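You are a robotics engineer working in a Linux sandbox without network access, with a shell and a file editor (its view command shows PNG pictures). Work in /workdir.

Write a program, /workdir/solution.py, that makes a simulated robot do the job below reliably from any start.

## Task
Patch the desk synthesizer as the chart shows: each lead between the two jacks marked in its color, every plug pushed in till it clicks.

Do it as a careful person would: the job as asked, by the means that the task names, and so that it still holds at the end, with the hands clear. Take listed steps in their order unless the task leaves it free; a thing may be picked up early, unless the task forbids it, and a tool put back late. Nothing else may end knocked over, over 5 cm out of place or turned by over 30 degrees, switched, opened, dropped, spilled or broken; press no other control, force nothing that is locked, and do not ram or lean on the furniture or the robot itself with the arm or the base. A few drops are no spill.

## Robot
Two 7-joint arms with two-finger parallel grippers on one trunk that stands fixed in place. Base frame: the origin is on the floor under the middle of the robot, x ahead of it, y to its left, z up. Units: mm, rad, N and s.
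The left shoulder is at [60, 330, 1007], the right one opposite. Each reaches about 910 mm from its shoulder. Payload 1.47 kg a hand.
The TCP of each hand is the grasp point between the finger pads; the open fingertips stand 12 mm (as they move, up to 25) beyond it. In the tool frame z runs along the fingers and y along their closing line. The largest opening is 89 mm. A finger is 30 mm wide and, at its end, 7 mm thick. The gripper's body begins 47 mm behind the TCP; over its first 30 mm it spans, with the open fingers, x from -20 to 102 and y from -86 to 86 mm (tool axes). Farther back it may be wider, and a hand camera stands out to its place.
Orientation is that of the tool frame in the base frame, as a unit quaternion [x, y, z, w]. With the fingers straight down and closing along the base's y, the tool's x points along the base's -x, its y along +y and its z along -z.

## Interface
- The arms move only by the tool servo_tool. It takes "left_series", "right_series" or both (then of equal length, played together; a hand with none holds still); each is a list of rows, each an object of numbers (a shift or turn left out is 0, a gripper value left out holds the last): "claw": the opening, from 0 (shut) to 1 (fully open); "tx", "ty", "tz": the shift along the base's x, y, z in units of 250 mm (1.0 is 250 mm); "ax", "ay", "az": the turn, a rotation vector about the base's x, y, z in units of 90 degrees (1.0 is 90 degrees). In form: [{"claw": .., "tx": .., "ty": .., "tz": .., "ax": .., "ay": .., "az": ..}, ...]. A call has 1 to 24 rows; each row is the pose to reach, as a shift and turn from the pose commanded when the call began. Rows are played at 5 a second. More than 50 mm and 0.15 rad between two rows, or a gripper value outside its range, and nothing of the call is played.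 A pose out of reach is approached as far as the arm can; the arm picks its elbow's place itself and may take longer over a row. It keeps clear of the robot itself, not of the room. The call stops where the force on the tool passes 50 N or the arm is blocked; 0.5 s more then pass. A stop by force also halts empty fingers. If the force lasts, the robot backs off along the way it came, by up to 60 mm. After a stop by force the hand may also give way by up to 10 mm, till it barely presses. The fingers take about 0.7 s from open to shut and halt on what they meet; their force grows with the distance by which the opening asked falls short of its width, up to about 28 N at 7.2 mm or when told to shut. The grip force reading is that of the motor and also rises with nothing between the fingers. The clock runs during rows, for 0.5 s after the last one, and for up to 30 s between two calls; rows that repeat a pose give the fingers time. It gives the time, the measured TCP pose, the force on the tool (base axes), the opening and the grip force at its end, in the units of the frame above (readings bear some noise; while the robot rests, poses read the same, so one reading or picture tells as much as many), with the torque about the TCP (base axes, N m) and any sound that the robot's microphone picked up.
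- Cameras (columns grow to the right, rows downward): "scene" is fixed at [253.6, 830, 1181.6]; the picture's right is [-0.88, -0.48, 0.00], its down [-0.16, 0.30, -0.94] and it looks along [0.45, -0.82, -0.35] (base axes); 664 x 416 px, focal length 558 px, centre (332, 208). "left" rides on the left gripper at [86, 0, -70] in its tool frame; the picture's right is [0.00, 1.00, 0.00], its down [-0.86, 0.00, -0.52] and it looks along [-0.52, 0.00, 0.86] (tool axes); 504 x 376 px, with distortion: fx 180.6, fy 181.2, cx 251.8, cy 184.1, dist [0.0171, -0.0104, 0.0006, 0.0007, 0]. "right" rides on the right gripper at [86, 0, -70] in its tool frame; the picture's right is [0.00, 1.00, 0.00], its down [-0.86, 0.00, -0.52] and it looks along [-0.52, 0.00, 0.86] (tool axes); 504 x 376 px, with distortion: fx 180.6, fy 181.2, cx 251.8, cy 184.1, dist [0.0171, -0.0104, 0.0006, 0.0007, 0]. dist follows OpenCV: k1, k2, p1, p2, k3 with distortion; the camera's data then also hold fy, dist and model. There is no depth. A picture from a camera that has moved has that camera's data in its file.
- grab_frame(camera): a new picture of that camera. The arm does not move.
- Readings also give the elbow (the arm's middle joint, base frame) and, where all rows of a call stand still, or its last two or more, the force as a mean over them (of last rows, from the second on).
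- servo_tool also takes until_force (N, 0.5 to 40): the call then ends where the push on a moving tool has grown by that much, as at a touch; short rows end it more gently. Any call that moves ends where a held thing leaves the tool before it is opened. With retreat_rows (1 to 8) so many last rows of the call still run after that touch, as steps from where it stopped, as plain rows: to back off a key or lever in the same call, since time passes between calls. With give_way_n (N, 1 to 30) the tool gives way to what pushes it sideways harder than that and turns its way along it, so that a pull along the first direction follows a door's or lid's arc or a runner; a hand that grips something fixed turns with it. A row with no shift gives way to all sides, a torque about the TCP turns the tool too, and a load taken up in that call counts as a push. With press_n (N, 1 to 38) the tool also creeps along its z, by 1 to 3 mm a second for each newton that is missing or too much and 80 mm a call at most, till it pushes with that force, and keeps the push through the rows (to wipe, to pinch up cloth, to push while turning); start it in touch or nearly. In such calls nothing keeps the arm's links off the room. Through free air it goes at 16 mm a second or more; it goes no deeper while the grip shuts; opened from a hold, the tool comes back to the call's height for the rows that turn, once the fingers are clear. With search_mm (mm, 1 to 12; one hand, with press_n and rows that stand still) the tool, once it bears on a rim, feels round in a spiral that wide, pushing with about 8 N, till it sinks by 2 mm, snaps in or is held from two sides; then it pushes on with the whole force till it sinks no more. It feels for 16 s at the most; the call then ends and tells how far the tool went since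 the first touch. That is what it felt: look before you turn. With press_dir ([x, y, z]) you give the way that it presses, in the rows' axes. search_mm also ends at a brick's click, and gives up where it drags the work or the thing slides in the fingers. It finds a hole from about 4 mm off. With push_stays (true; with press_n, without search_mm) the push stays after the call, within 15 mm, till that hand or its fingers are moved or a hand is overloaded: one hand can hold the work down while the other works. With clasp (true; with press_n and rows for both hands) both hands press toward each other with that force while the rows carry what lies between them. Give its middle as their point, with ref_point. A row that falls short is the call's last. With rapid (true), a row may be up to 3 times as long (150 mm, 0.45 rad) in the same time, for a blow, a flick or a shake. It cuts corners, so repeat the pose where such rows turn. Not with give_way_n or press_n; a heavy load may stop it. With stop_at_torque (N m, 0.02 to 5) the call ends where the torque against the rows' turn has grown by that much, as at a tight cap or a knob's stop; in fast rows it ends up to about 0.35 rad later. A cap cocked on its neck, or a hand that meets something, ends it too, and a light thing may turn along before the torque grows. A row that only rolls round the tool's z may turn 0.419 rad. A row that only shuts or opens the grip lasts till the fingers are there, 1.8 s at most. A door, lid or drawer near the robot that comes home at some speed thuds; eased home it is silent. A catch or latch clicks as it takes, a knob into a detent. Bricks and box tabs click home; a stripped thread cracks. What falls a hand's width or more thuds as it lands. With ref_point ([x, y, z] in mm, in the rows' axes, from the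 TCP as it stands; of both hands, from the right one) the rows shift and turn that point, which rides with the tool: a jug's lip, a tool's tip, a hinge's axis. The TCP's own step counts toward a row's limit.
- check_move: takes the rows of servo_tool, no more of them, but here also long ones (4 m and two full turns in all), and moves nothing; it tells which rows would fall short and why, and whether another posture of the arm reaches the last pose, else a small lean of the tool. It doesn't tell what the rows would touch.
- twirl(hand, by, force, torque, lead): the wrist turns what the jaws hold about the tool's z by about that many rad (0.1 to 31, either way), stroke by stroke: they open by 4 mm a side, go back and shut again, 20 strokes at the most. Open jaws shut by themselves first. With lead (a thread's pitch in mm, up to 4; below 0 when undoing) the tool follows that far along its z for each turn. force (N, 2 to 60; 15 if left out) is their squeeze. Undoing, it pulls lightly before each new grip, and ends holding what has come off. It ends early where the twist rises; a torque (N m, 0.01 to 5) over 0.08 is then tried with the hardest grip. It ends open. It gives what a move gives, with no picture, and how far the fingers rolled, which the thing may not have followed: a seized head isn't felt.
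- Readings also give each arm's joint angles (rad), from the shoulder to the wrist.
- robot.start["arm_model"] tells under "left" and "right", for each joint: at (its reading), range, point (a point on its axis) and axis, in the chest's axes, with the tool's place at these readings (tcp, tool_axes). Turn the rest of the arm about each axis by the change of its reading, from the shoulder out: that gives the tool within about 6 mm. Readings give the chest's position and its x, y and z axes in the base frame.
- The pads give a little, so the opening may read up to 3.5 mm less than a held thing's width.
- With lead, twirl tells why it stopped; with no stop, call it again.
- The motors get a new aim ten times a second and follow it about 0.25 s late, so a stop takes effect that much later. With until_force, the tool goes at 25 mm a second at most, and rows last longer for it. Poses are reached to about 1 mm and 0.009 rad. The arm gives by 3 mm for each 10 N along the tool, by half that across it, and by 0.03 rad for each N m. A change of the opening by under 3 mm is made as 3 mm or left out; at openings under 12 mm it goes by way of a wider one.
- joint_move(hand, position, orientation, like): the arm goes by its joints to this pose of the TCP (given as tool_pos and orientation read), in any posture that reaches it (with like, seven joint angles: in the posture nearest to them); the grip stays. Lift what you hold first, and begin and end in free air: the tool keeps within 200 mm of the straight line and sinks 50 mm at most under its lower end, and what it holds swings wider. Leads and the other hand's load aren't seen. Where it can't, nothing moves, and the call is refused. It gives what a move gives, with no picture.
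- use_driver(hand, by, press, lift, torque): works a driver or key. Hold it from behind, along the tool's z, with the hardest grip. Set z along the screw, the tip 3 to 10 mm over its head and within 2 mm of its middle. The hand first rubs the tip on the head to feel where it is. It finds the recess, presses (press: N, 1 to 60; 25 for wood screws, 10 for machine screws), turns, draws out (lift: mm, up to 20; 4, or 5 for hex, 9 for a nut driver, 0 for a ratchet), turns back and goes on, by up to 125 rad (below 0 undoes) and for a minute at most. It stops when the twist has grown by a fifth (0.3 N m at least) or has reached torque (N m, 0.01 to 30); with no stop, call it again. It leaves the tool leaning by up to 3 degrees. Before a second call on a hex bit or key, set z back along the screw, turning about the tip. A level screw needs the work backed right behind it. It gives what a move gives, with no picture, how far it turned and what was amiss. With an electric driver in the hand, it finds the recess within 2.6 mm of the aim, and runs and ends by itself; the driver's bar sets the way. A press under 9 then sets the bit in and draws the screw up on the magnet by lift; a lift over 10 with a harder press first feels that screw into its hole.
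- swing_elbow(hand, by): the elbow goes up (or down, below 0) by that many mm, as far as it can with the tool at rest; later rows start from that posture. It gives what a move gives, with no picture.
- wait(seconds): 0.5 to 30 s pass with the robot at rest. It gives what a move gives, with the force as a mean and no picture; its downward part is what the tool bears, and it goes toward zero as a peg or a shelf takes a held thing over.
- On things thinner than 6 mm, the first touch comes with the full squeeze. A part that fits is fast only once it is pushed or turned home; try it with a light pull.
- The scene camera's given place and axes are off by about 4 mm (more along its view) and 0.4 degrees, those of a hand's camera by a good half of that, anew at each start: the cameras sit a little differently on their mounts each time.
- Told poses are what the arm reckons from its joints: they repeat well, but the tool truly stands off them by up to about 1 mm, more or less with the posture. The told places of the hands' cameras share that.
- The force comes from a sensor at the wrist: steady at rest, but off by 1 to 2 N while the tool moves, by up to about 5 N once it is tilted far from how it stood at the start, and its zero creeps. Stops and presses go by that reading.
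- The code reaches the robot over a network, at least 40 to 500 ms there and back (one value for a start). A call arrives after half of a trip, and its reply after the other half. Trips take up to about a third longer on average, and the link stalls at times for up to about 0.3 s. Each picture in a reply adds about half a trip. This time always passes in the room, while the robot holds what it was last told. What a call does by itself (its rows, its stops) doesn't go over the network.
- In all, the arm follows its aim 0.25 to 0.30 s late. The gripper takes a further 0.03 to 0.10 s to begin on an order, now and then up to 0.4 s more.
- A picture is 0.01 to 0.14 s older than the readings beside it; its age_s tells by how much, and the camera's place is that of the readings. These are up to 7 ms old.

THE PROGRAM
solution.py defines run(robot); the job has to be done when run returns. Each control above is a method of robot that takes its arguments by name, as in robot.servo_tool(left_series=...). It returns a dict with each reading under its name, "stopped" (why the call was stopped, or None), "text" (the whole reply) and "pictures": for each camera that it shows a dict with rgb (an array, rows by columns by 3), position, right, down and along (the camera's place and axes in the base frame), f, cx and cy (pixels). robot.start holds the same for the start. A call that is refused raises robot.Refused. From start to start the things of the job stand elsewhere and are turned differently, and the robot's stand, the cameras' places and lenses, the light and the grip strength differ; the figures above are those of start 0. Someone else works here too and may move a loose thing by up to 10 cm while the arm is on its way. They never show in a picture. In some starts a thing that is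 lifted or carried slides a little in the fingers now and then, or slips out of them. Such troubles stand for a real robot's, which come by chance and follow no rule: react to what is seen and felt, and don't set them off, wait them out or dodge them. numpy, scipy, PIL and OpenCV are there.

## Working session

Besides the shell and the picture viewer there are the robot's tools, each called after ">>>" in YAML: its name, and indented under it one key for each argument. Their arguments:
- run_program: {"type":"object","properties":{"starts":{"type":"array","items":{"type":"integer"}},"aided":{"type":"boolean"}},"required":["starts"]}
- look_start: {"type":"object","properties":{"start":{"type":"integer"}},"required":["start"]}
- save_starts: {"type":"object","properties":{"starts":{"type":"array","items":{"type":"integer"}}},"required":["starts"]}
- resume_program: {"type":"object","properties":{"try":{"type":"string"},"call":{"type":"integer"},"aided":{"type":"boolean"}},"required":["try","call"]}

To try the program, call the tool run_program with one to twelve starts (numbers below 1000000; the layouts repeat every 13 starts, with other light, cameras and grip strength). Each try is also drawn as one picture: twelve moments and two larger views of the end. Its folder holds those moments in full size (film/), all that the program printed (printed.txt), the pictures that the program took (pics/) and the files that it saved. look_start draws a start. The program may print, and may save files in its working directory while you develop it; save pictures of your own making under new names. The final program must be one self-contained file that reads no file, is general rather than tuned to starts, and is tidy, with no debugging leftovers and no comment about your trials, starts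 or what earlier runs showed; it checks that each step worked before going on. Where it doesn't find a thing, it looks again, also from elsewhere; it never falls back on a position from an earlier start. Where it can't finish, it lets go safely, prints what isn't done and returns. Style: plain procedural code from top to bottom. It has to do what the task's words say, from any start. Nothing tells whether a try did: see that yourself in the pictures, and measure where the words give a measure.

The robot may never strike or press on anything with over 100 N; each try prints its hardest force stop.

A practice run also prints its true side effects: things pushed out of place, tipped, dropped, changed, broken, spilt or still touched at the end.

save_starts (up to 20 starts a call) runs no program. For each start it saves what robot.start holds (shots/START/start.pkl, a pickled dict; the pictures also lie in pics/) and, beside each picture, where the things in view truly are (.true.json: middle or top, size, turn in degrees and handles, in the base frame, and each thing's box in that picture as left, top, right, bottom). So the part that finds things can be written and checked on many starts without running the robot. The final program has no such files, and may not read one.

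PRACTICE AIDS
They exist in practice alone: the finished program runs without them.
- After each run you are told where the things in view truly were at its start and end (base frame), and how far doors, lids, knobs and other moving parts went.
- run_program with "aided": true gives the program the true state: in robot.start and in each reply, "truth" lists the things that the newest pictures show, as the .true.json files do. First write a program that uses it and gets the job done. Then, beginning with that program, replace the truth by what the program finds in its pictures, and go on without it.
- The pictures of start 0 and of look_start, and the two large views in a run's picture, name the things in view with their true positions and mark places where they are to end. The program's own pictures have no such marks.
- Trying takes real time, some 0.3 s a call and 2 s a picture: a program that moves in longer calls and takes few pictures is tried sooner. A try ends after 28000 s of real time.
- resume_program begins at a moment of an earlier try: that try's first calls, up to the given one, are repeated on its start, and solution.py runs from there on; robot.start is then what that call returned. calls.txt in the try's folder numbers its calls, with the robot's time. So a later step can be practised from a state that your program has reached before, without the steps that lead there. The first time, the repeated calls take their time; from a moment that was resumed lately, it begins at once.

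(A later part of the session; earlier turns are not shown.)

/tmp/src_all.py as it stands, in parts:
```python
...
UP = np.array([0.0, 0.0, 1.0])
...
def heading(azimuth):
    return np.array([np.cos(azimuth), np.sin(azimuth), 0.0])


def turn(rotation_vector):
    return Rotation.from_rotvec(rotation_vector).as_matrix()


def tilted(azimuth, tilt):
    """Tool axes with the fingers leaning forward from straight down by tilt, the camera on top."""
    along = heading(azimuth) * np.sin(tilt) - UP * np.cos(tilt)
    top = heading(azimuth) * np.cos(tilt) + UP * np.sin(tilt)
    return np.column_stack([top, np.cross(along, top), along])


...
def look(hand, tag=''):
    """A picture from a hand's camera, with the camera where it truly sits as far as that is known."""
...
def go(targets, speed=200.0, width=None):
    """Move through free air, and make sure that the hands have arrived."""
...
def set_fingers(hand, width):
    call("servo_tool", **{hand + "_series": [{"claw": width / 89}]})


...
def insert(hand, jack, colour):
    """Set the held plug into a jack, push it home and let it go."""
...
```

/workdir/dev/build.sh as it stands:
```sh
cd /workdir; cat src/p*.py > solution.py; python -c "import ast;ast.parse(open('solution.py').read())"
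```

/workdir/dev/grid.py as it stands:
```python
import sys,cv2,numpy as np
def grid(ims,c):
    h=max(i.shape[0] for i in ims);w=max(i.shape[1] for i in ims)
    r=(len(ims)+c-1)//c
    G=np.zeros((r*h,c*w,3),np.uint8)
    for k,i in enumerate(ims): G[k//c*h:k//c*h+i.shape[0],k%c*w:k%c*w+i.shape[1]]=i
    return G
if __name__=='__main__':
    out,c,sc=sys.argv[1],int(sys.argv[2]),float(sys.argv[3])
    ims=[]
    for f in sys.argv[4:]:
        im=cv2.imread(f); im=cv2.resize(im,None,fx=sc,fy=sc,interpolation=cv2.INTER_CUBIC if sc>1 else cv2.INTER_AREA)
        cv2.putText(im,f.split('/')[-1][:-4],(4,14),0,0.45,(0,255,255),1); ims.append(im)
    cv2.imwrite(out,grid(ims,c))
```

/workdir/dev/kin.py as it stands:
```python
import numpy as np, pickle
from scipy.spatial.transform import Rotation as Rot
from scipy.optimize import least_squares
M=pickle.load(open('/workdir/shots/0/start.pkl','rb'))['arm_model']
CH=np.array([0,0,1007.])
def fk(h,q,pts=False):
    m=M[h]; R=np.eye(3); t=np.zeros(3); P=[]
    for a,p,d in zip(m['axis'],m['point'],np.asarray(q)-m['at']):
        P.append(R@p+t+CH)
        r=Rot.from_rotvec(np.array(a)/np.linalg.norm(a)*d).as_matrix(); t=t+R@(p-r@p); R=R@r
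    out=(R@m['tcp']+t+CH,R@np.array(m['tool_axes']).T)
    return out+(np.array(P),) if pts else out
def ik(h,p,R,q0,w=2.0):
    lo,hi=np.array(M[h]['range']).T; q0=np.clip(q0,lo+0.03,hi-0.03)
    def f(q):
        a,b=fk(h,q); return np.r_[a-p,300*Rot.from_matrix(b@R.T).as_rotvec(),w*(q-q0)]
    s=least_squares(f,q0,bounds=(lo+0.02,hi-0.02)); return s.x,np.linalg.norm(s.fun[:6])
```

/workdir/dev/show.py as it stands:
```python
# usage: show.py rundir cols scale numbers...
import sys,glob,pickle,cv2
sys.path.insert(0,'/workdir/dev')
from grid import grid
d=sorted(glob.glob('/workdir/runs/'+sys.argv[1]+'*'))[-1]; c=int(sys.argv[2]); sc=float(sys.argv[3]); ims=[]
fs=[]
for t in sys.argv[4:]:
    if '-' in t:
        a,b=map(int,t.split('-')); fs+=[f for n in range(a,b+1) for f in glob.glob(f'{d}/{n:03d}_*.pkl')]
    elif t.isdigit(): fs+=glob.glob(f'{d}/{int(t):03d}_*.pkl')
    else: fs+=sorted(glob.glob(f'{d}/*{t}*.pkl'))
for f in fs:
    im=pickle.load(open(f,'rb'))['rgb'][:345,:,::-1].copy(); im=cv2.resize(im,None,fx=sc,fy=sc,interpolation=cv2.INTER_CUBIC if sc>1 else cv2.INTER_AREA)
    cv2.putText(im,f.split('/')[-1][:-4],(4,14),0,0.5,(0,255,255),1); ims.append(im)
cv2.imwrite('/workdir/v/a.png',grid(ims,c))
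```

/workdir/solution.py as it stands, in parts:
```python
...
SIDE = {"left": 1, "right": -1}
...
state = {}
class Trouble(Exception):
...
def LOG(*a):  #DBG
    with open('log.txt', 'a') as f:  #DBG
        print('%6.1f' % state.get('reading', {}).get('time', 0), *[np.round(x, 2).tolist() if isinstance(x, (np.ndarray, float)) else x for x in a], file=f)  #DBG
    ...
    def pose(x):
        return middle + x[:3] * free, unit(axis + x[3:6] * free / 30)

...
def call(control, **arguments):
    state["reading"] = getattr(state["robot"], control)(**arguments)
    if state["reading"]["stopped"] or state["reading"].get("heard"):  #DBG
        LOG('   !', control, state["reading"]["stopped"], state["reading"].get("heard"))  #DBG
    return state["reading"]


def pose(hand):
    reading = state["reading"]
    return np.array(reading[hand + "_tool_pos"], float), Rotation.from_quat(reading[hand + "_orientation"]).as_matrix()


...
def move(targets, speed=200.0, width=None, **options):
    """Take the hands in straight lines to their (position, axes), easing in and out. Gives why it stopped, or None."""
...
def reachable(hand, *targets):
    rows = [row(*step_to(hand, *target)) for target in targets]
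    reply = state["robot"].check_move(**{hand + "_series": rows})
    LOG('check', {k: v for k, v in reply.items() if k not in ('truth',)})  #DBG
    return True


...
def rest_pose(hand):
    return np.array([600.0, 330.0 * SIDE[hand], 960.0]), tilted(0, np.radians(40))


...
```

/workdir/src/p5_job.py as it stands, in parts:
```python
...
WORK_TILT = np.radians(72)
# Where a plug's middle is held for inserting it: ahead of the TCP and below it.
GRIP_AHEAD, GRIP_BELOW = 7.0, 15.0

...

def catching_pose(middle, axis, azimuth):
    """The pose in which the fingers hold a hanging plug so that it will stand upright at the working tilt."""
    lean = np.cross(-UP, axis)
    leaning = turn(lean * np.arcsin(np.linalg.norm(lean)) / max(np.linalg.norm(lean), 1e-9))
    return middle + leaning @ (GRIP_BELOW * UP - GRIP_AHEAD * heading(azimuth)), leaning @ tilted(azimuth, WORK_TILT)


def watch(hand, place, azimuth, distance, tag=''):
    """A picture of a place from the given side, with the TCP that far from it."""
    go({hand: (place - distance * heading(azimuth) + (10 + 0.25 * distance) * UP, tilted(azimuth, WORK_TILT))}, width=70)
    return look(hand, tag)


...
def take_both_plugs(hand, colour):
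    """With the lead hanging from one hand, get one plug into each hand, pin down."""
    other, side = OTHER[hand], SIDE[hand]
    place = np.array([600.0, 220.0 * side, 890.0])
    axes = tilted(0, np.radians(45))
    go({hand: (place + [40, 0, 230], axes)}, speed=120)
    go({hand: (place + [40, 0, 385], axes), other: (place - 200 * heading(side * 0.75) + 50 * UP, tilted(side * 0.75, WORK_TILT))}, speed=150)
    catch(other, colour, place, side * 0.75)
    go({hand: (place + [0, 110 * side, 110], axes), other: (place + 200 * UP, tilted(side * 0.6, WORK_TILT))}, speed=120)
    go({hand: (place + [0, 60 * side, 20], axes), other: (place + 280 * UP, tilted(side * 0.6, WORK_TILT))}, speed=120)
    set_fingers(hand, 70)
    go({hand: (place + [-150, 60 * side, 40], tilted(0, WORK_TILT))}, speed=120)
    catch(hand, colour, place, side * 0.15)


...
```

View /workdir/v/a.png

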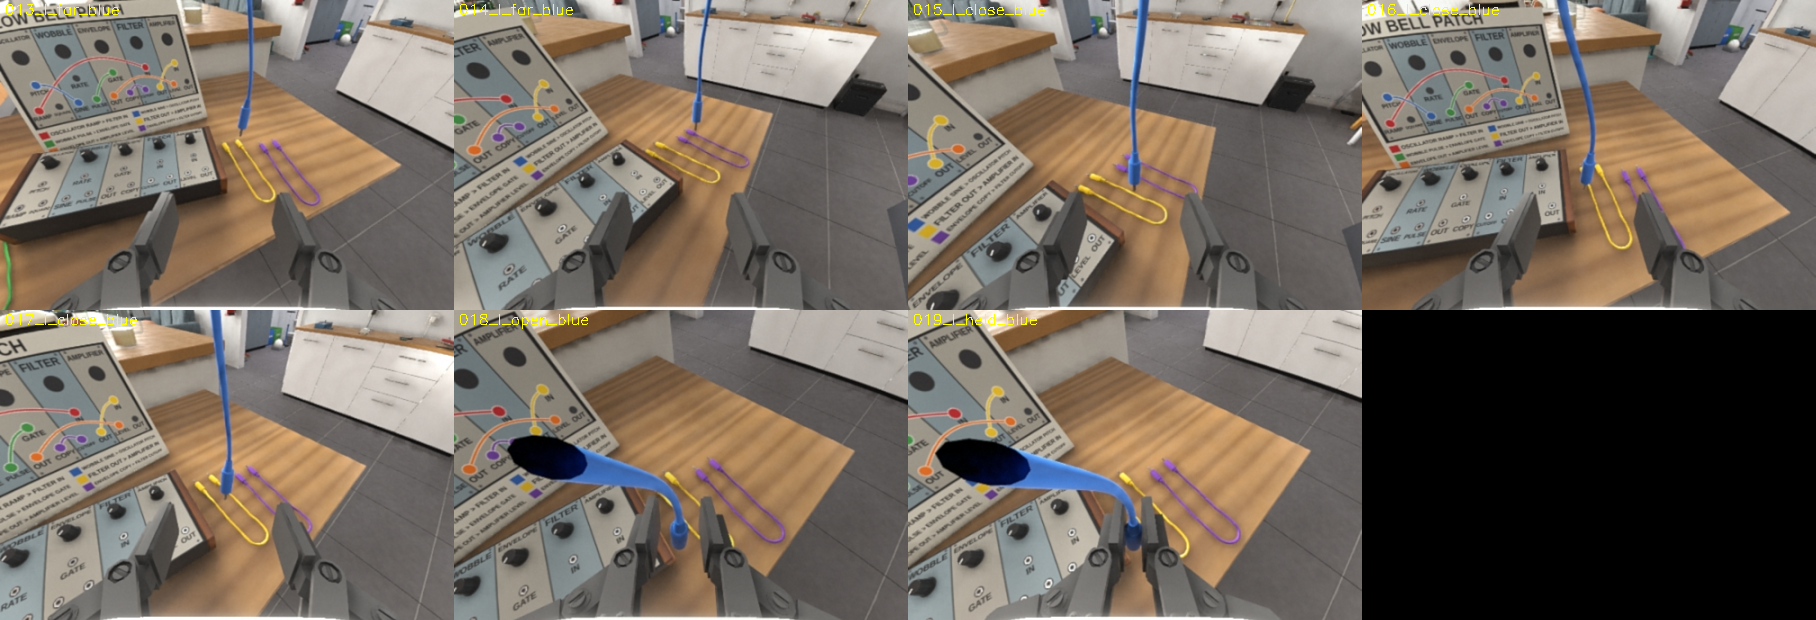

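View /workdir/v/b.png

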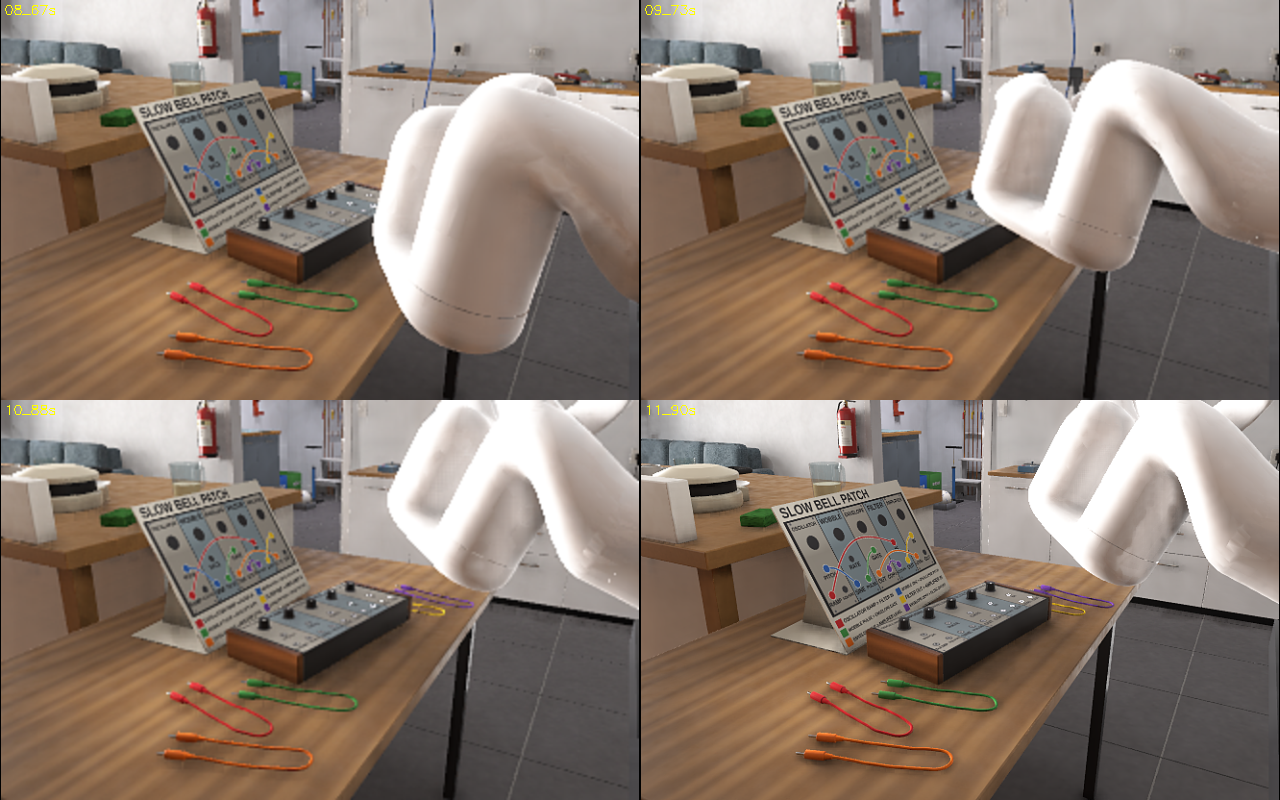

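```bash
cd /workdir; cat > dev/t6.py <<'E'
import sys; sys.path.insert(0,'dev')
from kin import *
np.set_printoptions(precision=2,suppress=True,linewidth=200)
print(np.array(M['left']['range']).T)
for h,q in(('right',[2.508, 0.208, -2.438, 2.421, 0.485, 0.124, -0.326]),('left',[-0.072, 1.173, 1.484, 1.578, -2.368, 0.955, 1.316])):
    p,R,P=fk(h,q,True); print(h,p,R[:,2]); print(P.round().T)
print(np.array(M['left']['axis']).T, M['left']['at'])
E
python dev/t6.py; tail -30 runs/012_start0/calls.txt | cut -c1-200
```

```text
[[-3.05 -2.02 -3.05 -0.05 -3.05 -1.66 -3.05]
 [ 3.05  2.06  3.05  3.16  3.05  3.11  3.05]]
right [ 600.   -317.62 1017.44] [ 0.7   0.   -0.72]
[[  60.   60.   11.   63.  377.  377.  496.]
 [-330. -330. -294. -290. -293. -293. -318.]
 [1007. 1007. 1294. 1302. 1145. 1145. 1125.]]
left [ 605.62 -221.32 1043.58] [ 0.81 -0.47 -0.35]
[[  60.   60.  329.  335.  440.  440.  484.]
 [ 330.  330.  349.  297.  -38.  -38. -150.]
 [1007. 1007. 1120. 1116. 1118. 1118. 1095.]]
[[ 0.    0.91  0.22  0.51 -0.82  0.57 -0.  ]
 [ 0.    0.42 -0.47  0.8   0.56  0.82  0.  ]
 [-1.    0.   -0.85 -0.31  0.11  0.    1.  ]] [1.13726, -0.54629, -0.64403, 2.13942, -0.3194, 1.46014, -2.53736]
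23 38.0 s grab_frame
24 42.0 s servo_tool
25 44.5 s grab_frame
26 47.4 s servo_tool
27 47.5 s grab_frame
28 49.0 s servo_tool
29 50.1 s servo_tool
30 51.4 s servo_tool
31 52.4 s servo_tool
32 53.6 s servo_tool
33 56.5 s servo_tool
34 60.9 s servo_tool
35 66.9 s servo_tool
36 68.5 s servo_tool
37 68.6 s grab_frame
38 70.9 s servo_tool
39 71.0 s grab_frame
40 72.9 s servo_tool
41 73.0 s grab_frame
42 75.9 s servo_tool
43 75.9 s grab_frame
44 77.8 s servo_tool
45 77.9 s grab_frame
46 79.6 s servo_tool
47 81.2 s servo_tool
48 81.3 s grab_frame
49 82.5 s servo_tool
50 82.6 s grab_frame
51 87.8 s servo_tool
52 89.8 s servo_tool
```

```bash
cd /workdir; python - <<'E'
s=open('/workdir/src/p5_job.py').read()
i=s.index('def catching_pose'); j=s.index('def watch')
s=s[:i]+'''def catching_pose(middle, axis, azimuth):
    """The pose in which the fingers take a hanging plug, level enough for the camera to pass its cable."""
    lean = np.cross(-UP, axis)
    leaning = turn(lean * np.arcsin(np.linalg.norm(lean)) / max(np.linalg.norm(lean), 1e-9))
    tilt = WORK_TILT + np.clip(-axis @ heading(azimuth), 0, 0.1)
    return middle + leaning @ (GRIP_BELOW * UP - GRIP_AHEAD * heading(azimuth)), leaning @ tilted(azimuth, tilt)


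'''+s[j:]
s=s.replace('GRIP_AHEAD, GRIP_BELOW = 7.0, 15.0','GRIP_AHEAD, GRIP_BELOW = 10.0, 15.0')
s=s.replace('''    go({hand: (place + [0, 110 * side, 110], axes), other: (place + 200 * UP, tilted(side * 0.6, WORK_TILT))}, speed=120)
    go({hand: (place + [0, 60 * side, 20], axes), other: (place + 280 * UP, tilted(side * 0.6, WORK_TILT))}, speed=120)
    set_fingers(hand, 70)
    go({hand: (place + [-150, 60 * side, 40], tilted(0, WORK_TILT))}, speed=120)
''','''    axes = tilted(-side * 0.3, np.radians(55))
    go({hand: (place + [30, 170 * side, 260], axes), other: (place + [0, -20 * side, 100], tilted(side * 0.7, WORK_TILT))}, speed=150)
    go({hand: (place + [30, 190 * side, 110], axes), other: (place + [0, -20 * side, 230], tilted(side * 0.7, WORK_TILT))}, speed=150)
    go({hand: (place + [30, 70 * side, 30], axes), other: (place + [0, -20 * side, 270], tilted(side * 0.7, WORK_TILT))}, speed=150)
    look(hand, 'letgo')  #DBG
    set_fingers(hand, 40)
    go({hand: (place + [-60, 120 * side, 70], axes)}, speed=120)
    look(hand, 'letgo')  #DBG
''')
s=s.replace("place = np.array([600.0, 220.0 * side, 890.0])","place = np.array([600.0, 220.0 * side, 900.0])").replace("place + [40, 0, 385]","place + [50, 0, 355]").replace("place + [40, 0, 230]","place + [50, 0, 200]")
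open('/workdir/src/p5_job.py','w').write(s)
E
sh dev/build.sh
```

```text
(no output)
```

>>> run_program:
  starts: [0]

```text
start 0: the program crashed; ended at 119 s after 78 calls; force stops 0; side effects: sy blue lead a is still touched; sy blue lead b is still touched; picture: runs/013_start0/film.png
truly, at the start (base frame, mm): red patch lead middle [697.0, 275.0, 743.0]; red plug middle [804.0, 279.0, 746.0], turned -99.0 degrees; red plug middle [798.0, 239.0, 746.0], turned -99.0 degrees; blue patch lead middle [739.0, -392.0, 743.0]; blue plug middle [829.0, -352.0, 746.0], turned -70.0 degrees; green patch lead middle [617.0, 174.0, 743.0]; green plug middle [713.0, 221.0, 746.0], turned -75.0 degrees; green plug middle [723.0, 182.0, 746.0], turned -75.0 degrees; yellow patch lead middle [617.0, -297.0, 743.0]; yellow plug middle [722.0, -319.0, 746.0], turned -91.0 degrees; orange patch lead middle [613.0, 339.0, 743.0]; orange plug middle [705.0, 393.0, 746.0], turned -70.0 degrees; orange plug middle [719.0, 356.0, 746.0], turned -70.0 degrees; purple patch lead middle [570.0, -378.0, 743.0]; purple plug middle [677.0, -369.0, 746.0], turned -96.0 degrees; purple plug middle [673.0, -409.0, 746.0], turned -96.0 degrees
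truly, at the end (base frame, mm): red patch lead middle [697.0, 275.0, 743.0]; red plug middle [804.0, 279.0, 746.0], turned -99.0 degrees; red plug middle [798.0, 239.0, 746.0], turned -99.0 degrees; blue patch lead middle [754.0, -20.0, 948.0]; blue plug middle [697.0, -82.0, 932.0], turned 131.0 degrees; blue plug middle [725.0, 86.0, 862.0], turned 148.0 degrees; green patch lead middle [617.0, 174.0, 743.0]; green plug middle [713.0, 221.0, 746.0], turned -75.0 degrees; green plug middle [723.0, 182.0, 746.0], turned -75.0 degrees; yellow patch lead middle [616.0, -292.0, 743.0]; yellow plug middle [723.0, -279.0, 746.0], turned -94.0 degrees; orange patch lead middle [613.0, 339.0, 743.0]; orange plug middle [705.0, 393.0, 746.0], turned -70.0 degrees; orange plug middle [719.0, 356.0, 746.0], turned -70.0 degrees; purple patch lead middle [570.0, -378.0, 743.0]; purple plug middle [677.0, -369.0, 746.0], turned -96.0 degrees
truly, parts that move: oscillator knob turns from 0 (shut) to 270 (open) degrees: 0 at the start, 0 to 0 on the way, 0 at the end
Traceback (most recent call last):
  File "solution.py", line 706, in run
    patch_lead(colour, patch[colour], hand)
    ~~~~~~~~~~^^^^^^^^^^^^^^^^^^^^^^^^^^^^^
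  File "solution.py", line 696, in patch_lead
    insert(first, jack_of[first], colour)
    ~~~~~~^^^^^^^^^^^^^^^^^^^^^^^^^^^^^^^
  File "solution.py", line 659, in insert
    go({hand: plug_pose(hand, hole + 12 * UP, azimuth)}, speed=100)
    ~~^^^^^^^^^^^^^^^^^^^^^^^^^^^^^^^^^^^^^^^^^^^^^^^^^^^^^^^^^^^^^
  File "solution.py", line 472, in go
    raise Trouble("a hand could not get to its place")
<run_path>.Trouble: a hand could not get to its place
```

```bash
cd /workdir; cut -c1-450 runs/013_start0/log.txt | grep -v look | tail -n +12; python dev/show.py 013 4 0.9 18-30; python dev/grid.py v/b.png 2 1 runs/013_start0/film/{08,09,10,11}*.png
```

```text
  53.1 picked 11.9
  66.6 hanging blue [593.11, -239.42, 901.63] [-0.08, 0.19, -0.98] 0.88 0.06
  73.5 hanging blue [593.14, -239.36, 900.96] [-0.09, 0.19, -0.98] 0.94 0.03
  78.3 caught 12.2 [-12.04, -0.22, 11.96] [-0.98, -0.01, 0.21]
  94.1 hanging blue [603.39, -239.63, 880.03] [-0.04, -0.64, -0.77] 0.93 0.05
 101.1 hanging blue [600.81, -238.94, 882.11] [-0.07, -0.64, -0.77] 0.99 0.04
 107.2 caught 12.9 [-11.89, 0.06, 14.9] [-0.95, -0.0, 0.3]
 118.4 short [(array([ -0.76236182,  -0.36201837, -30.51820153]), array([-0.00520301, -0.00612813, -0.00438538]))] [[-0.787, 1.433, 1.326, 1.918, -3.058, 0.74, 1.731]]
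 119.4 short [(array([ -0.46236182,   0.23798163, -25.91820153]), array([-0.00061381, -0.01423051, -0.00210522]))] [[-0.789, 1.457, 1.332, 1.915, -3.058, 0.738, 1.714]]
```

View /workdir/v/a.png

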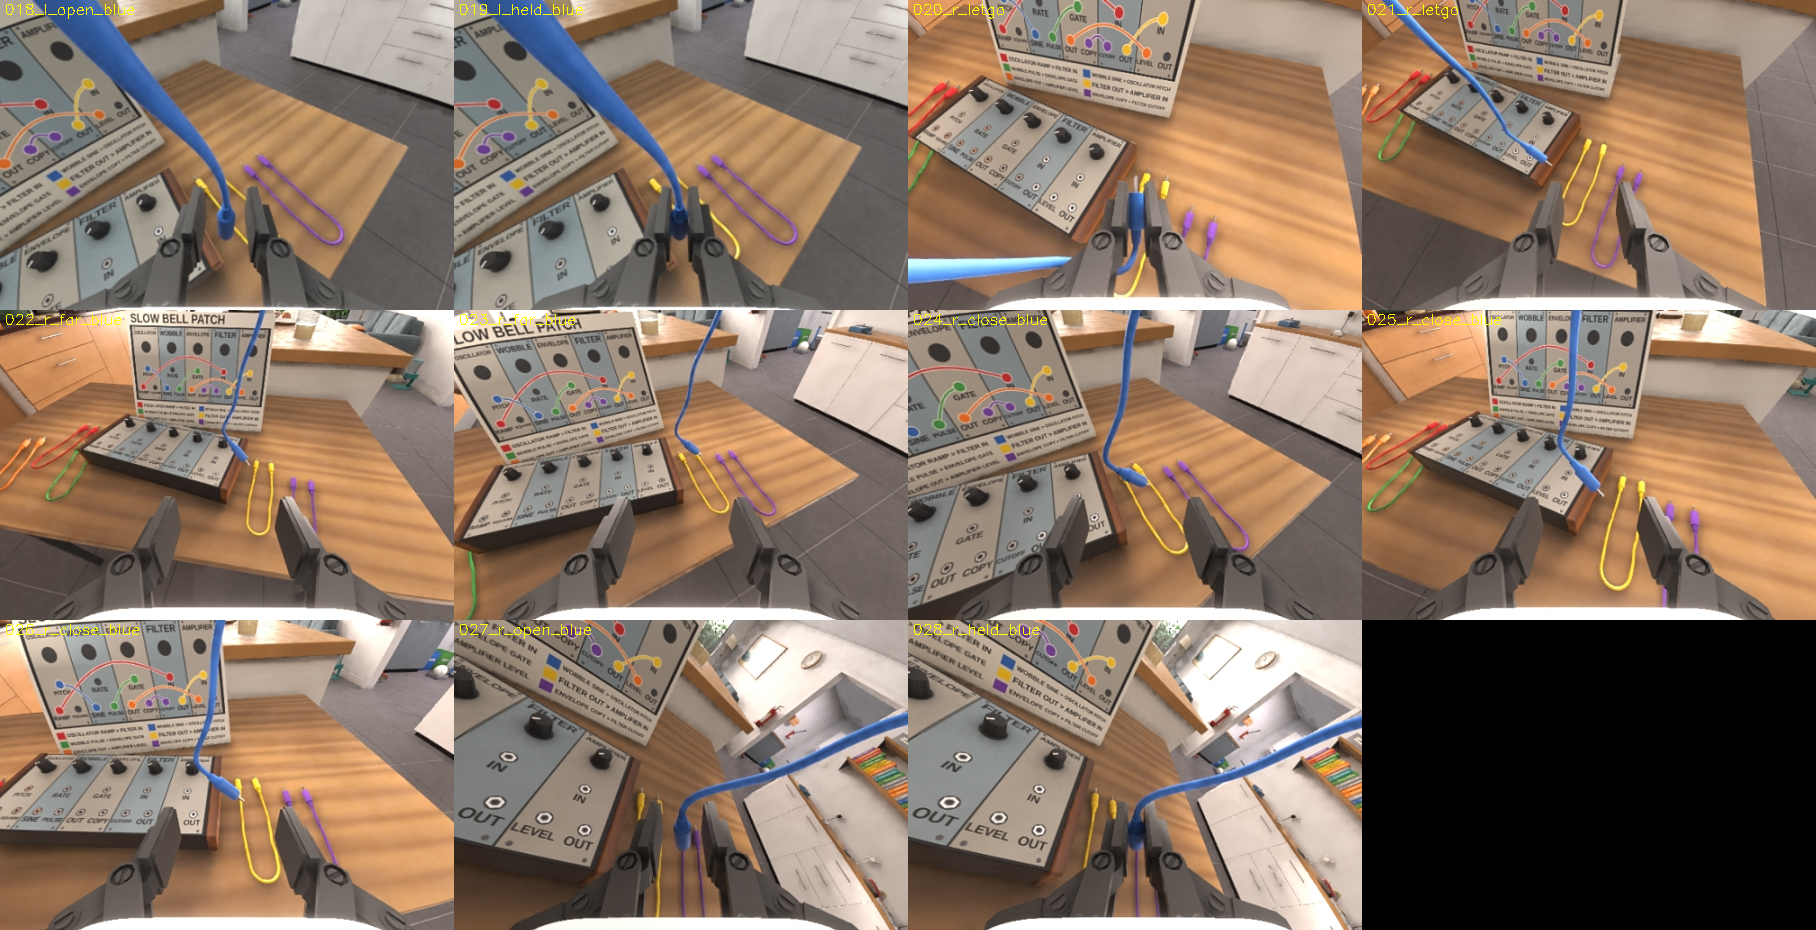

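View /workdir/v/b.png

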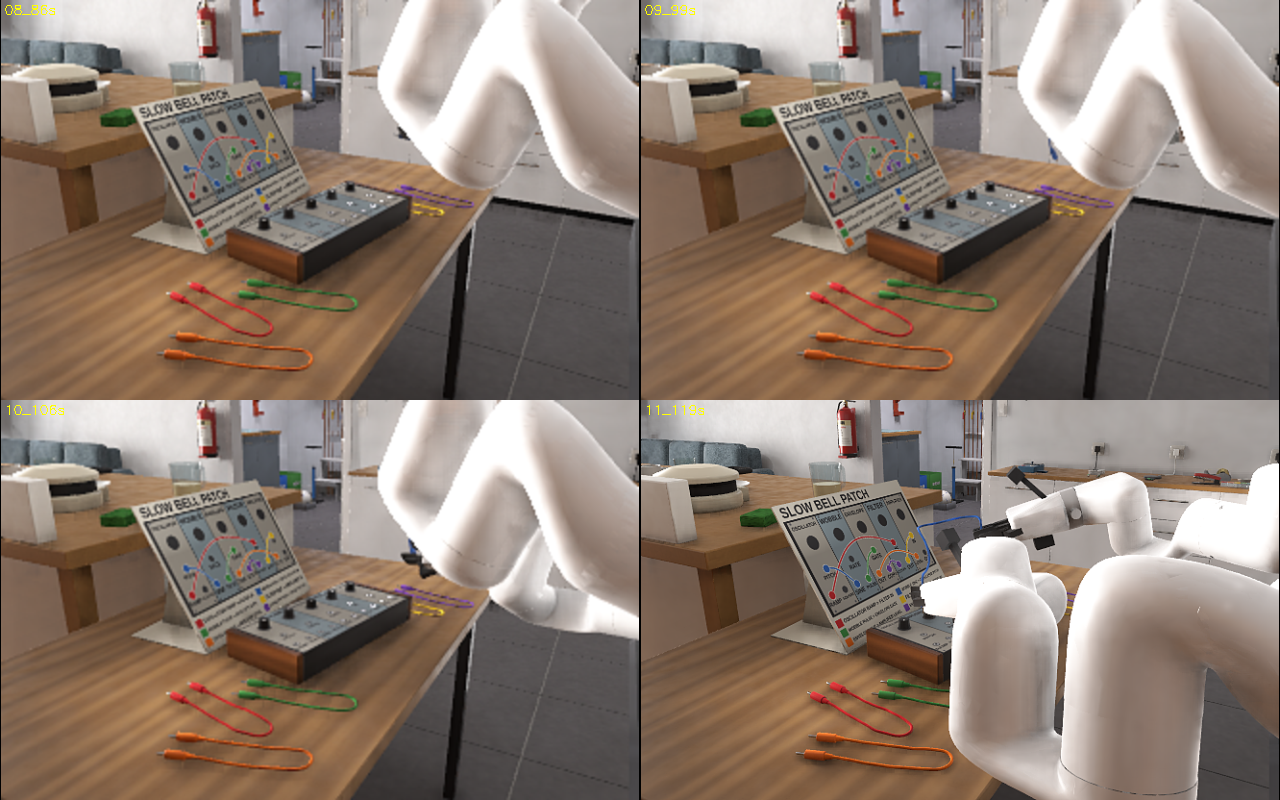

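```bash
cd /workdir; cat > dev/x1.py <<'E'

def J(tag,*hs):
    for h in hs: LOG(tag,h[0],pose(h)[0].round(),state['reading'][h+'_joint angles'],'el',np.round(state['reading'][h+'_elbow']))
def run(robot):
    state.update(robot=robot, reading=robot.start, mounts={hand: np.zeros(6) for hand in SIDE}, held={})
    for hand in SIDE:
        position, axes = rest_pose(hand)
        call("joint_move", hand=hand, position=position.tolist(), orientation=Rotation.from_matrix(axes).as_quat().tolist())
    J('rest','left','right')
    r=np.radians
    def M(tag,h,p,az,t):
        move({h:(np.array(p,float),tilted(r(az),r(t)))},speed=300); J(tag+' az%d t%d'%(az,t),h)
    h='left'
    M('pitch',h,(600,330,920),0,85)
    M('stage',h,(500,-100,930),-35,85)
    M('far',h,(470,-160,930),-25,80)
    M('far',h,(530,-90,930),-55,80)
    M('close',h,(560,-180,920),-60,80)
    M('close',h,(540,-210,920),-15,80)
    M('catch',h,(600,-220,915),-40,72)
    M('up',h,(600,-200,1040),-40,90)
    M('up',h,(600,-200,1170),-40,100)
    M('down',h,(620,-100,1020),-30,85)
    M('down',h,(700,50,1000),-20,72)
    M('ins',h,(700,50,840),-20,72)
    M('ins',h,(700,-150,840),-20,72)
    M('ins',h,(640,180,840),-20,72)
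    M('ins',h,(540,200,930),-20,72)
    M('rest',h,(600,330,960),0,40)
    M('pick',h,(820,400,790),25,45)
    M('pick',h,(650,450,790),-25,45)
    M('lift',h,(650,220,1100),0,45)
    M('lift',h,(650,220,1255),0,45)
    M('lower',h,(630,400,1050),-17,55)
    M('lower',h,(630,290,930),-17,55)
    M('back',h,(540,340,970),-17,55)
    M('pitch',h,(500,300,930),-10,85)
    M('far',h,(460,180,930),25,80)
    M('far',h,(460,260,930),-15,80)
    M('catch',h,(600,220,900),8,72)
    M('ins',h,(700,50,1000),-20,72)
    M('ins',h,(700,50,840),-20,72)
    reachable(h,(np.array([900.,-300,840]),tilted(0,1.2)))
    reachable(h,(np.array([700.,0,840]),tilted(0,1.2)))
E
cat src/p*.py dev/x1.py > solution.py
```

```text
(no output)
```

>>> run_program:
  starts: [0]

```text
start 0: the program crashed; ended at 10 s after 4 calls; force stops 0; side effects: none; picture: runs/014_start0/film.png
truly, at the start (base frame, mm): red patch lead middle [697.0, 275.0, 743.0]; red plug middle [804.0, 279.0, 746.0], turned -99.0 degrees; red plug middle [798.0, 239.0, 746.0], turned -99.0 degrees; blue patch lead middle [739.0, -392.0, 743.0]; blue plug middle [829.0, -352.0, 746.0], turned -70.0 degrees; green patch lead middle [617.0, 174.0, 743.0]; green plug middle [713.0, 221.0, 746.0], turned -75.0 degrees; green plug middle [723.0, 182.0, 746.0], turned -75.0 degrees; yellow patch lead middle [617.0, -297.0, 743.0]; yellow plug middle [722.0, -319.0, 746.0], turned -91.0 degrees; orange patch lead middle [613.0, 339.0, 743.0]; orange plug middle [705.0, 393.0, 746.0], turned -70.0 degrees; orange plug middle [719.0, 356.0, 746.0], turned -70.0 degrees; purple patch lead middle [570.0, -378.0, 743.0]; purple plug middle [677.0, -369.0, 746.0], turned -96.0 degrees; purple plug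 middle [673.0, -409.0, 746.0], turned -96.0 degrees
truly, at the end (base frame, mm): red patch lead middle [697.0, 275.0, 743.0]; red plug middle [804.0, 279.0, 746.0], turned -99.0 degrees; red plug middle [798.0, 239.0, 746.0], turned -99.0 degrees; blue patch lead middle [739.0, -392.0, 743.0]; blue plug middle [816.0, -314.0, 746.0], turned -70.0 degrees; blue plug middle [829.0, -352.0, 746.0], turned -70.0 degrees; green patch lead middle [617.0, 174.0, 743.0]; green plug middle [713.0, 221.0, 746.0], turned -75.0 degrees; green plug middle [723.0, 182.0, 746.0], turned -75.0 degrees; yellow patch lead middle [617.0, -297.0, 743.0]; yellow plug middle [723.0, -279.0, 746.0], turned -91.0 degrees; yellow plug middle [722.0, -319.0, 746.0], turned -91.0 degrees; orange patch lead middle [613.0, 339.0, 743.0]; orange plug middle [705.0, 393.0, 746.0], turned -70.0 degrees; orange plug middle [719.0, 356.0, 746.0], turned -70.0 degrees; purple patch lead middle [570.0, -378.0, 743.0]
Traceback (most recent call last):
  File "solution.py", line 721, in run
    M('stage',h,(500,-100,930),-35,85)
    ~^^^^^^^^^^^^^^^^^^^^^^^^^^^^^^^^^
  File "solution.py", line 718, in M
    move({h:(np.array(p,float),tilted(r(az),r(t)))},speed=300); J(tag+' az%d t%d'%(az,t),h)
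    ~~~~^^^^^^^^^^^^^^^^^^^^^^^^^^^^^^^^^^^^^^^^^^^^^^^^^^^^^^
  File "solution.py", line 459, in move
    if call("servo_tool", **series, **options)["stopped"]:
       ~~~~^^^^^^^^^^^^^^^^^^^^^^^^^^^^^^^^^^^
  File "solution.py", line 406, in call
    state["reading"] = getattr(state["robot"], control)(**arguments)
                       ~~~~~~~~~~~~~~~~~~~~~~~~~~~~~~~~^^^^^^^^^^^^^
Refused: row 7 steps farther than a row can; nothing moved
```

```bash
cd /workdir; cut -c1-700 $(ls -d runs/* | tail -1)/log.txt
```

```text
   6.4 rest l [600.0, 330.0, 960.0] [-0.773, -0.075, 0.819, 2.452, 0.349, 0.047, -0.278] el [96.0, 312.0, 1302.0]
   6.4 rest r [600.0, -330.0, 960.0] [0.909, -0.087, -0.969, 2.447, -0.449, 0.047, 0.36] el [97.0, -353.0, 1301.0]
   9.9 pitch az0 t85 l [600.0, 329.0, 920.0] [0.035, 0.642, -0.033, 2.52, 0.009, -1.504, 0.021] el [278.0, 324.0, 1210.0]
```

```bash
cd /workdir; sed -i 's/speed=300/speed=240/' dev/x1.py; cat src/p*.py dev/x1.py > solution.py
```

```text
(no output)
```

>>> run_program:
  starts: [0]

```text
start 0: the program ran to its end; ended at 73 s after 33 calls; force stops 0; side effects: none; picture: runs/015_start0/film.png
truly, at the start (base frame, mm): red patch lead middle [697.0, 275.0, 743.0]; red plug middle [804.0, 279.0, 746.0], turned -99.0 degrees; red plug middle [798.0, 239.0, 746.0], turned -99.0 degrees; blue patch lead middle [739.0, -392.0, 743.0]; blue plug middle [829.0, -352.0, 746.0], turned -70.0 degrees; green patch lead middle [617.0, 174.0, 743.0]; green plug middle [713.0, 221.0, 746.0], turned -75.0 degrees; green plug middle [723.0, 182.0, 746.0], turned -75.0 degrees; yellow patch lead middle [617.0, -297.0, 743.0]; yellow plug middle [722.0, -319.0, 746.0], turned -91.0 degrees; orange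 patch lead middle [613.0, 339.0, 743.0]; orange plug middle [705.0, 393.0, 746.0], turned -70.0 degrees; orange plug middle [719.0, 356.0, 746.0], turned -70.0 degrees; purple patch lead middle [570.0, -378.0, 743.0]; purple plug middle [677.0, -369.0, 746.0], turned -96.0 degrees; purple plug middle [673.0, -409.0, 746.0], turned -96.0 degrees
truly, at the end (base frame, mm): red patch lead middle [697.0, 275.0, 743.0]; red plug middle [804.0, 279.0, 746.0], turned -99.0 degrees; red plug middle [798.0, 239.0, 746.0], turned -99.0 degrees; blue patch lead middle [739.0, -392.0, 743.0]; blue plug middle [816.0, -314.0, 746.0], turned -70.0 degrees; blue plug middle [829.0, -352.0, 746.0], turned -70.0 degrees; green patch lead middle [617.0, 174.0, 743.0]; green plug middle [713.0, 221.0, 746.0], turned -75.0 degrees; green plug middle [723.0, 182.0, 746.0], turned -75.0 degrees; yellow patch lead middle [617.0, -297.0, 743.0]; yellow plug middle [723.0, -279.0, 746.0], turned -91.0 degrees; yellow plug middle [722.0, -319.0, 746.0], turned -91.0 degrees; orange patch lead middle [613.0, 339.0, 743.0]; orange plug middle [705.0, 393.0, 746.0], turned -70.0 degrees; orange plug middle [719.0, 356.0, 746.0], turned -70.0 degrees; purple patch lead middle [570.0, -378.0, 743.0]
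```

```bash
cd /workdir; cut -c1-700 $(ls -d runs/* | tail -1)/log.txt
```

```text
   6.5 rest l [600.0, 330.0, 960.0] [-0.738, -0.073, 0.785, 2.452, 0.342, 0.045, -0.274] el [96.0, 313.0, 1302.0]
   6.5 rest r [600.0, -330.0, 960.0] [0.929, -0.089, -0.983, 2.442, -0.414, 0.061, 0.325] el [97.0, -354.0, 1301.0]
   9.9 pitch az0 t85 l [600.0, 330.0, 920.0] [0.031, 0.639, -0.03, 2.524, 0.007, -1.497, 0.021] el [277.0, 325.0, 1211.0]
  13.5 stage az-35 t85 l [500.0, -100.0, 930.0] [0.616, 0.74, 0.326, 2.232, 0.271, -1.358, -0.267] el [242.0, 181.0, 1190.0]
  14.9 far az-25 t80 l [470.0, -160.0, 931.0] [0.829, 0.785, 0.414, 1.988, 0.75, -1.271, -0.497] el [208.0, 138.0, 1180.0]
  17.1 far az-55 t80 l [530.0, -90.0, 930.0] [0.302, 0.677, 0.3, 2.229, -0.417, -1.089, -0.072] el [268.0, 249.0, 1204.0]
  18.7 close az-60 t80 l [560.0, -180.0, 920.0] [0.363, 0.881, 0.349, 1.855, -0.508, -0.895, -0.033] el [294.0, 222.0, 1155.0]
  21.6 close az-15 t80 l [540.0, -210.0, 920.0] [1.014, 1.063, 0.243, 1.347, 1.037, -1.112, -0.757] el [198.0, 85.0, 1105.0]
  23.7 catch az-40 t72 l [600.0, -220.0, 915.0] [0.674, 0.897, 0.309, 1.639, 0.37, -0.709, -0.466] el [253.0, 155.0, 1151.0]
  25.4 up az-40 t90 l [601.0, -200.0, 1041.0] [0.588, 0.782, 0.354, 1.707, 0.176, -0.927, -0.358] el [251.0, 181.0, 1180.0]
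  27.2 up az-40 t100 l [600.0, -200.0, 1170.0] [0.593, 0.661, 0.358, 1.618, 0.175, -0.894, -0.36] el [231.0, 192.0, 1208.0]
  29.2 down az-30 t85 l [620.0, -99.0, 1019.0] [0.49, 0.649, 0.344, 1.95, 0.311, -0.99, -0.365] el [243.0, 212.0, 1210.0]
  31.4 down az-20 t72 l [700.0, 50.0, 1000.0] [0.269, 0.499, 0.26, 2.035, 0.291, -0.668, -0.305] el [235.0, 268.0, 1240.0]
  33.4 ins az-20 t72 l [700.0, 50.0, 840.0] [0.281, 0.925, 0.237, 1.916, 0.162, -0.967, -0.244] el [311.0, 245.0, 1143.0]
  35.8 ins az-20 t72 l [700.0, -150.0, 840.0] [0.756, 1.229, 0.162, 1.166, 0.801, -0.71, -0.672] el [268.0, 122.0, 1056.0]
  38.8 ins az-20 t72 l [640.0, 180.0, 840.0] [0.038, 0.784, 0.157, 2.304, -0.168, -1.182, -0.106] el [303.0, 313.0, 1178.0]
  40.6 ins az-20 t72 l [540.0, 200.0, 929.0] [-0.002, 0.318, 0.18, 2.763, -0.168, -1.183, -0.044] el [201.0, 321.0, 1269.0]
  43.6 rest az0 t40 l [601.0, 330.0, 961.0] [0.803, -0.079, -0.843, 2.445, -0.311, 0.058, 0.241] el [96.0, 349.0, 1302.0]
  46.3 pick az25 t45 l [820.0, 399.0, 790.0] [0.438, 1.087, -0.593, 1.473, 0.63, 0.033, 0.117] el [326.0, 238.0, 1105.0]
  49.3 pick az-25 t45 l [650.0, 450.0, 790.0] [-1.243, 0.92, 0.897, 2.147, -0.499, -0.079, -0.656] el [180.0, 556.0, 1159.0]
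  52.7 lift az0 t45 l [650.0, 220.0, 1100.0] [-1.194, -0.325, 1.326, 2.079, 0.391, 0.38, -0.054] el [77.0, 236.0, 1289.0]
  54.7 lift az0 t45 l [650.0, 220.0, 1254.0] [-1.232, -0.319, 1.237, 1.646, 0.302, 0.819, -0.003] el [82.0, 242.0, 1291.0]
  57.4 lower az-17 t55 l [630.0, 400.0, 1050.0] [-0.668, -0.103, 0.489, 2.208, 1.342, 0.426, -1.562] el [88.0, 321.0, 1303.0]
  59.4 lower az-17 t55 l [630.0, 290.0, 930.0] [-0.442, 0.152, 0.557, 2.168, 2.304, 0.15, -2.485] el [152.0, 343.0, 1290.0]
  61.2 back az-17 t55 l [540.0, 339.0, 969.0] [-0.564, -0.311, 0.532, 2.559, 1.864, 0.387, -1.962] el [35.0, 283.0, 1300.0]
  63.4 pitch az-10 t85 l [500.0, 300.0, 931.0] [-0.656, -0.279, 0.691, 2.93, 2.944, 1.096, -2.882] el [47.0, 278.0, 1300.0]
  64.5 far az25 t80 l [498.0, 292.0, 930.0] [-0.433, -0.271, 0.524, 2.932, 3.056, 1.042, -2.967] el [40.0, 292.0, 1302.0]
  65.8 far az-15 t80 l [460.0, 260.0, 930.0] [-0.33, -0.473, 0.527, 3.014, 2.95, 0.897, -2.81] el [-20.0, 275.0, 1288.0]
  67.0 catch az8 t72 l [480.0, 256.0, 926.0] [-0.049, -0.333, 0.225, 2.93, 3.061, 0.85, -3.018] el [13.0, 316.0, 1301.0]
  70.9 ins az-20 t72 l [699.0, 50.0, 1000.0] [-1.688, -0.756, 1.974, 1.805, 2.674, 0.333, -2.025] el [133.0, 121.0, 1206.0]
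  72.8 ins az-20 t72 l [701.0, 50.0, 841.0] [-1.721, -1.182, 2.025, 1.838, 3.06, 0.581, -2.044] el [148.0, 60.0, 1097.0]
  72.8 check {'stopped': None, 'text': 'left hand would fall short: row 1 (row 1: the arm is stretched; short by 181.0 mm and 0.157 rad; no clear posture reaches the last pose from here)', 'left hand would fall short': 'row 1 (row 1: the arm is stretched; short by 181.0 mm and 0.157 rad; no clear posture reaches the last pose from here)', 'pictures': {}}
  72.8 check {'stopped': None, 'text': 'every row is in reach', 'every row is in reach': '', 'pictures': {}}
```

```bash
cd /workdir; cat > dev/x1.py <<'E'

def J(tag,*hs):
    for h in hs: LOG(tag,h[0],pose(h)[0].round(),state['reading'][h+'_joint angles'],'el',np.round(state['reading'][h+'_elbow']))
def run(robot):
    state.update(robot=robot, reading=robot.start, mounts={hand: np.zeros(6) for hand in SIDE}, held={})
    r=np.radians
    def JM(tag,h,p,az,t,like):
        try:
            call("joint_move", hand=h, position=list(p), orientation=Rotation.from_matrix(tilted(r(az),r(t))).as_quat().tolist(),like=like); J('JM '+tag,h)
        except robot.Refused as e: LOG('refused',tag,str(e))
    def M(tag,h,p,az,t):
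        move({h:(np.array(p,float),tilted(r(az),r(t)))},speed=240); J(tag+' az%d t%d'%(az,t),h)
    NEG=[0,0.5,0,2.6,0,-1.3,0]; POS=[0,0,0,2.2,0,0.4,0]
    h='left'
    JM('start',h,(600,330,960),0,80,NEG); JM('start','right',(600,-330,960),0,80,NEG)
    for px,py,az in((820,400,-30),(650,450,-35),(650,250,40),(850,200,25),(750,530,40)):
        M('look',h,(600,330,960),0,45)
        M('pick',h,(px,py,830),az,45)
        M('pick',h,(px,py,770),az,45)
        M('lift',h,(px,py,920),az,45)
        M('lift',h,(650,220,1100),-10,45)
        M('lift',h,(650,220,1255),-10,45)
        M('lower',h,(630,400,1050),5,45)
        M('lower',h,(630,290,930),-3,45)
        M('back',h,(560,340,970),0,45)
        JM('level',h,(540,330,960),0,80,NEG)
        M('far',h,(460,180,930),25,80)
        M('ins',h,(700,50,940),-20,72)
        M('home',h,(600,330,960),0,80)
    M('look',h,(600,330,960),0,45)
    M('lift',h,(650,220,1255),0,45)
    M('lower',h,(630,400,1050),-17,55)
    M('lower',h,(630,290,930),-17,55)
    M('pitch',h,(500,300,930),-10,85)
    JM('level',h,(540,330,960),0,80,NEG)
E
cat src/p*.py dev/x1.py > solution.py
```

```text
(no output)
```

>>> run_program:
  starts: [0]

```text
start 0: the program ran to its end; ended at 182 s after 73 calls; force stops 0; side effects: none; picture: runs/016_start0/film.png
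truly, at the start (base frame, mm): red patch lead middle [697.0, 275.0, 743.0]; red plug middle [804.0, 279.0, 746.0], turned -99.0 degrees; red plug middle [798.0, 239.0, 746.0], turned -99.0 degrees; blue patch lead middle [739.0, -392.0, 743.0]; blue plug middle [829.0, -352.0, 746.0], turned -70.0 degrees; green patch lead middle [617.0, 174.0, 743.0]; green plug middle [713.0, 221.0, 746.0], turned -75.0 degrees; green plug middle [723.0, 182.0, 746.0], turned -75.0 degrees; yellow patch lead middle [617.0, -297.0, 743.0]; yellow plug middle [722.0, -319.0, 746.0], turned -91.0 degrees; orange patch lead middle [613.0, 339.0, 743.0]; orange plug middle [705.0, 393.0, 746.0], turned -70.0 degrees; orange plug middle [719.0, 356.0, 746.0], turned -70.0 degrees; purple patch lead middle [570.0, -378.0, 743.0]; purple plug middle [677.0, -369.0, 746.0], turned -96.0 degrees; purple plug middle [673.0, -409.0, 746.0], turned -96.0 degrees
truly, at the end (base frame, mm): red patch lead middle [697.0, 275.0, 743.0]; red plug middle [804.0, 279.0, 746.0], turned -99.0 degrees; red plug middle [798.0, 239.0, 746.0], turned -99.0 degrees; blue patch lead middle [739.0, -392.0, 743.0]; blue plug middle [816.0, -314.0, 746.0], turned -70.0 degrees; blue plug middle [829.0, -352.0, 746.0], turned -70.0 degrees; green patch lead middle [617.0, 174.0, 743.0]; green plug middle [713.0, 221.0, 746.0], turned -75.0 degrees; green plug middle [723.0, 182.0, 746.0], turned -75.0 degrees; yellow patch lead middle [617.0, -297.0, 743.0]; yellow plug middle [723.0, -279.0, 746.0], turned -91.0 degrees; yellow plug middle [722.0, -319.0, 746.0], turned -91.0 degrees; orange patch lead middle [613.0, 339.0, 743.0]; orange plug middle [705.0, 393.0, 746.0], turned -70.0 degrees; orange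 plug middle [719.0, 356.0, 746.0], turned -70.0 degrees; purple patch lead middle [570.0, -378.0, 743.0]
```

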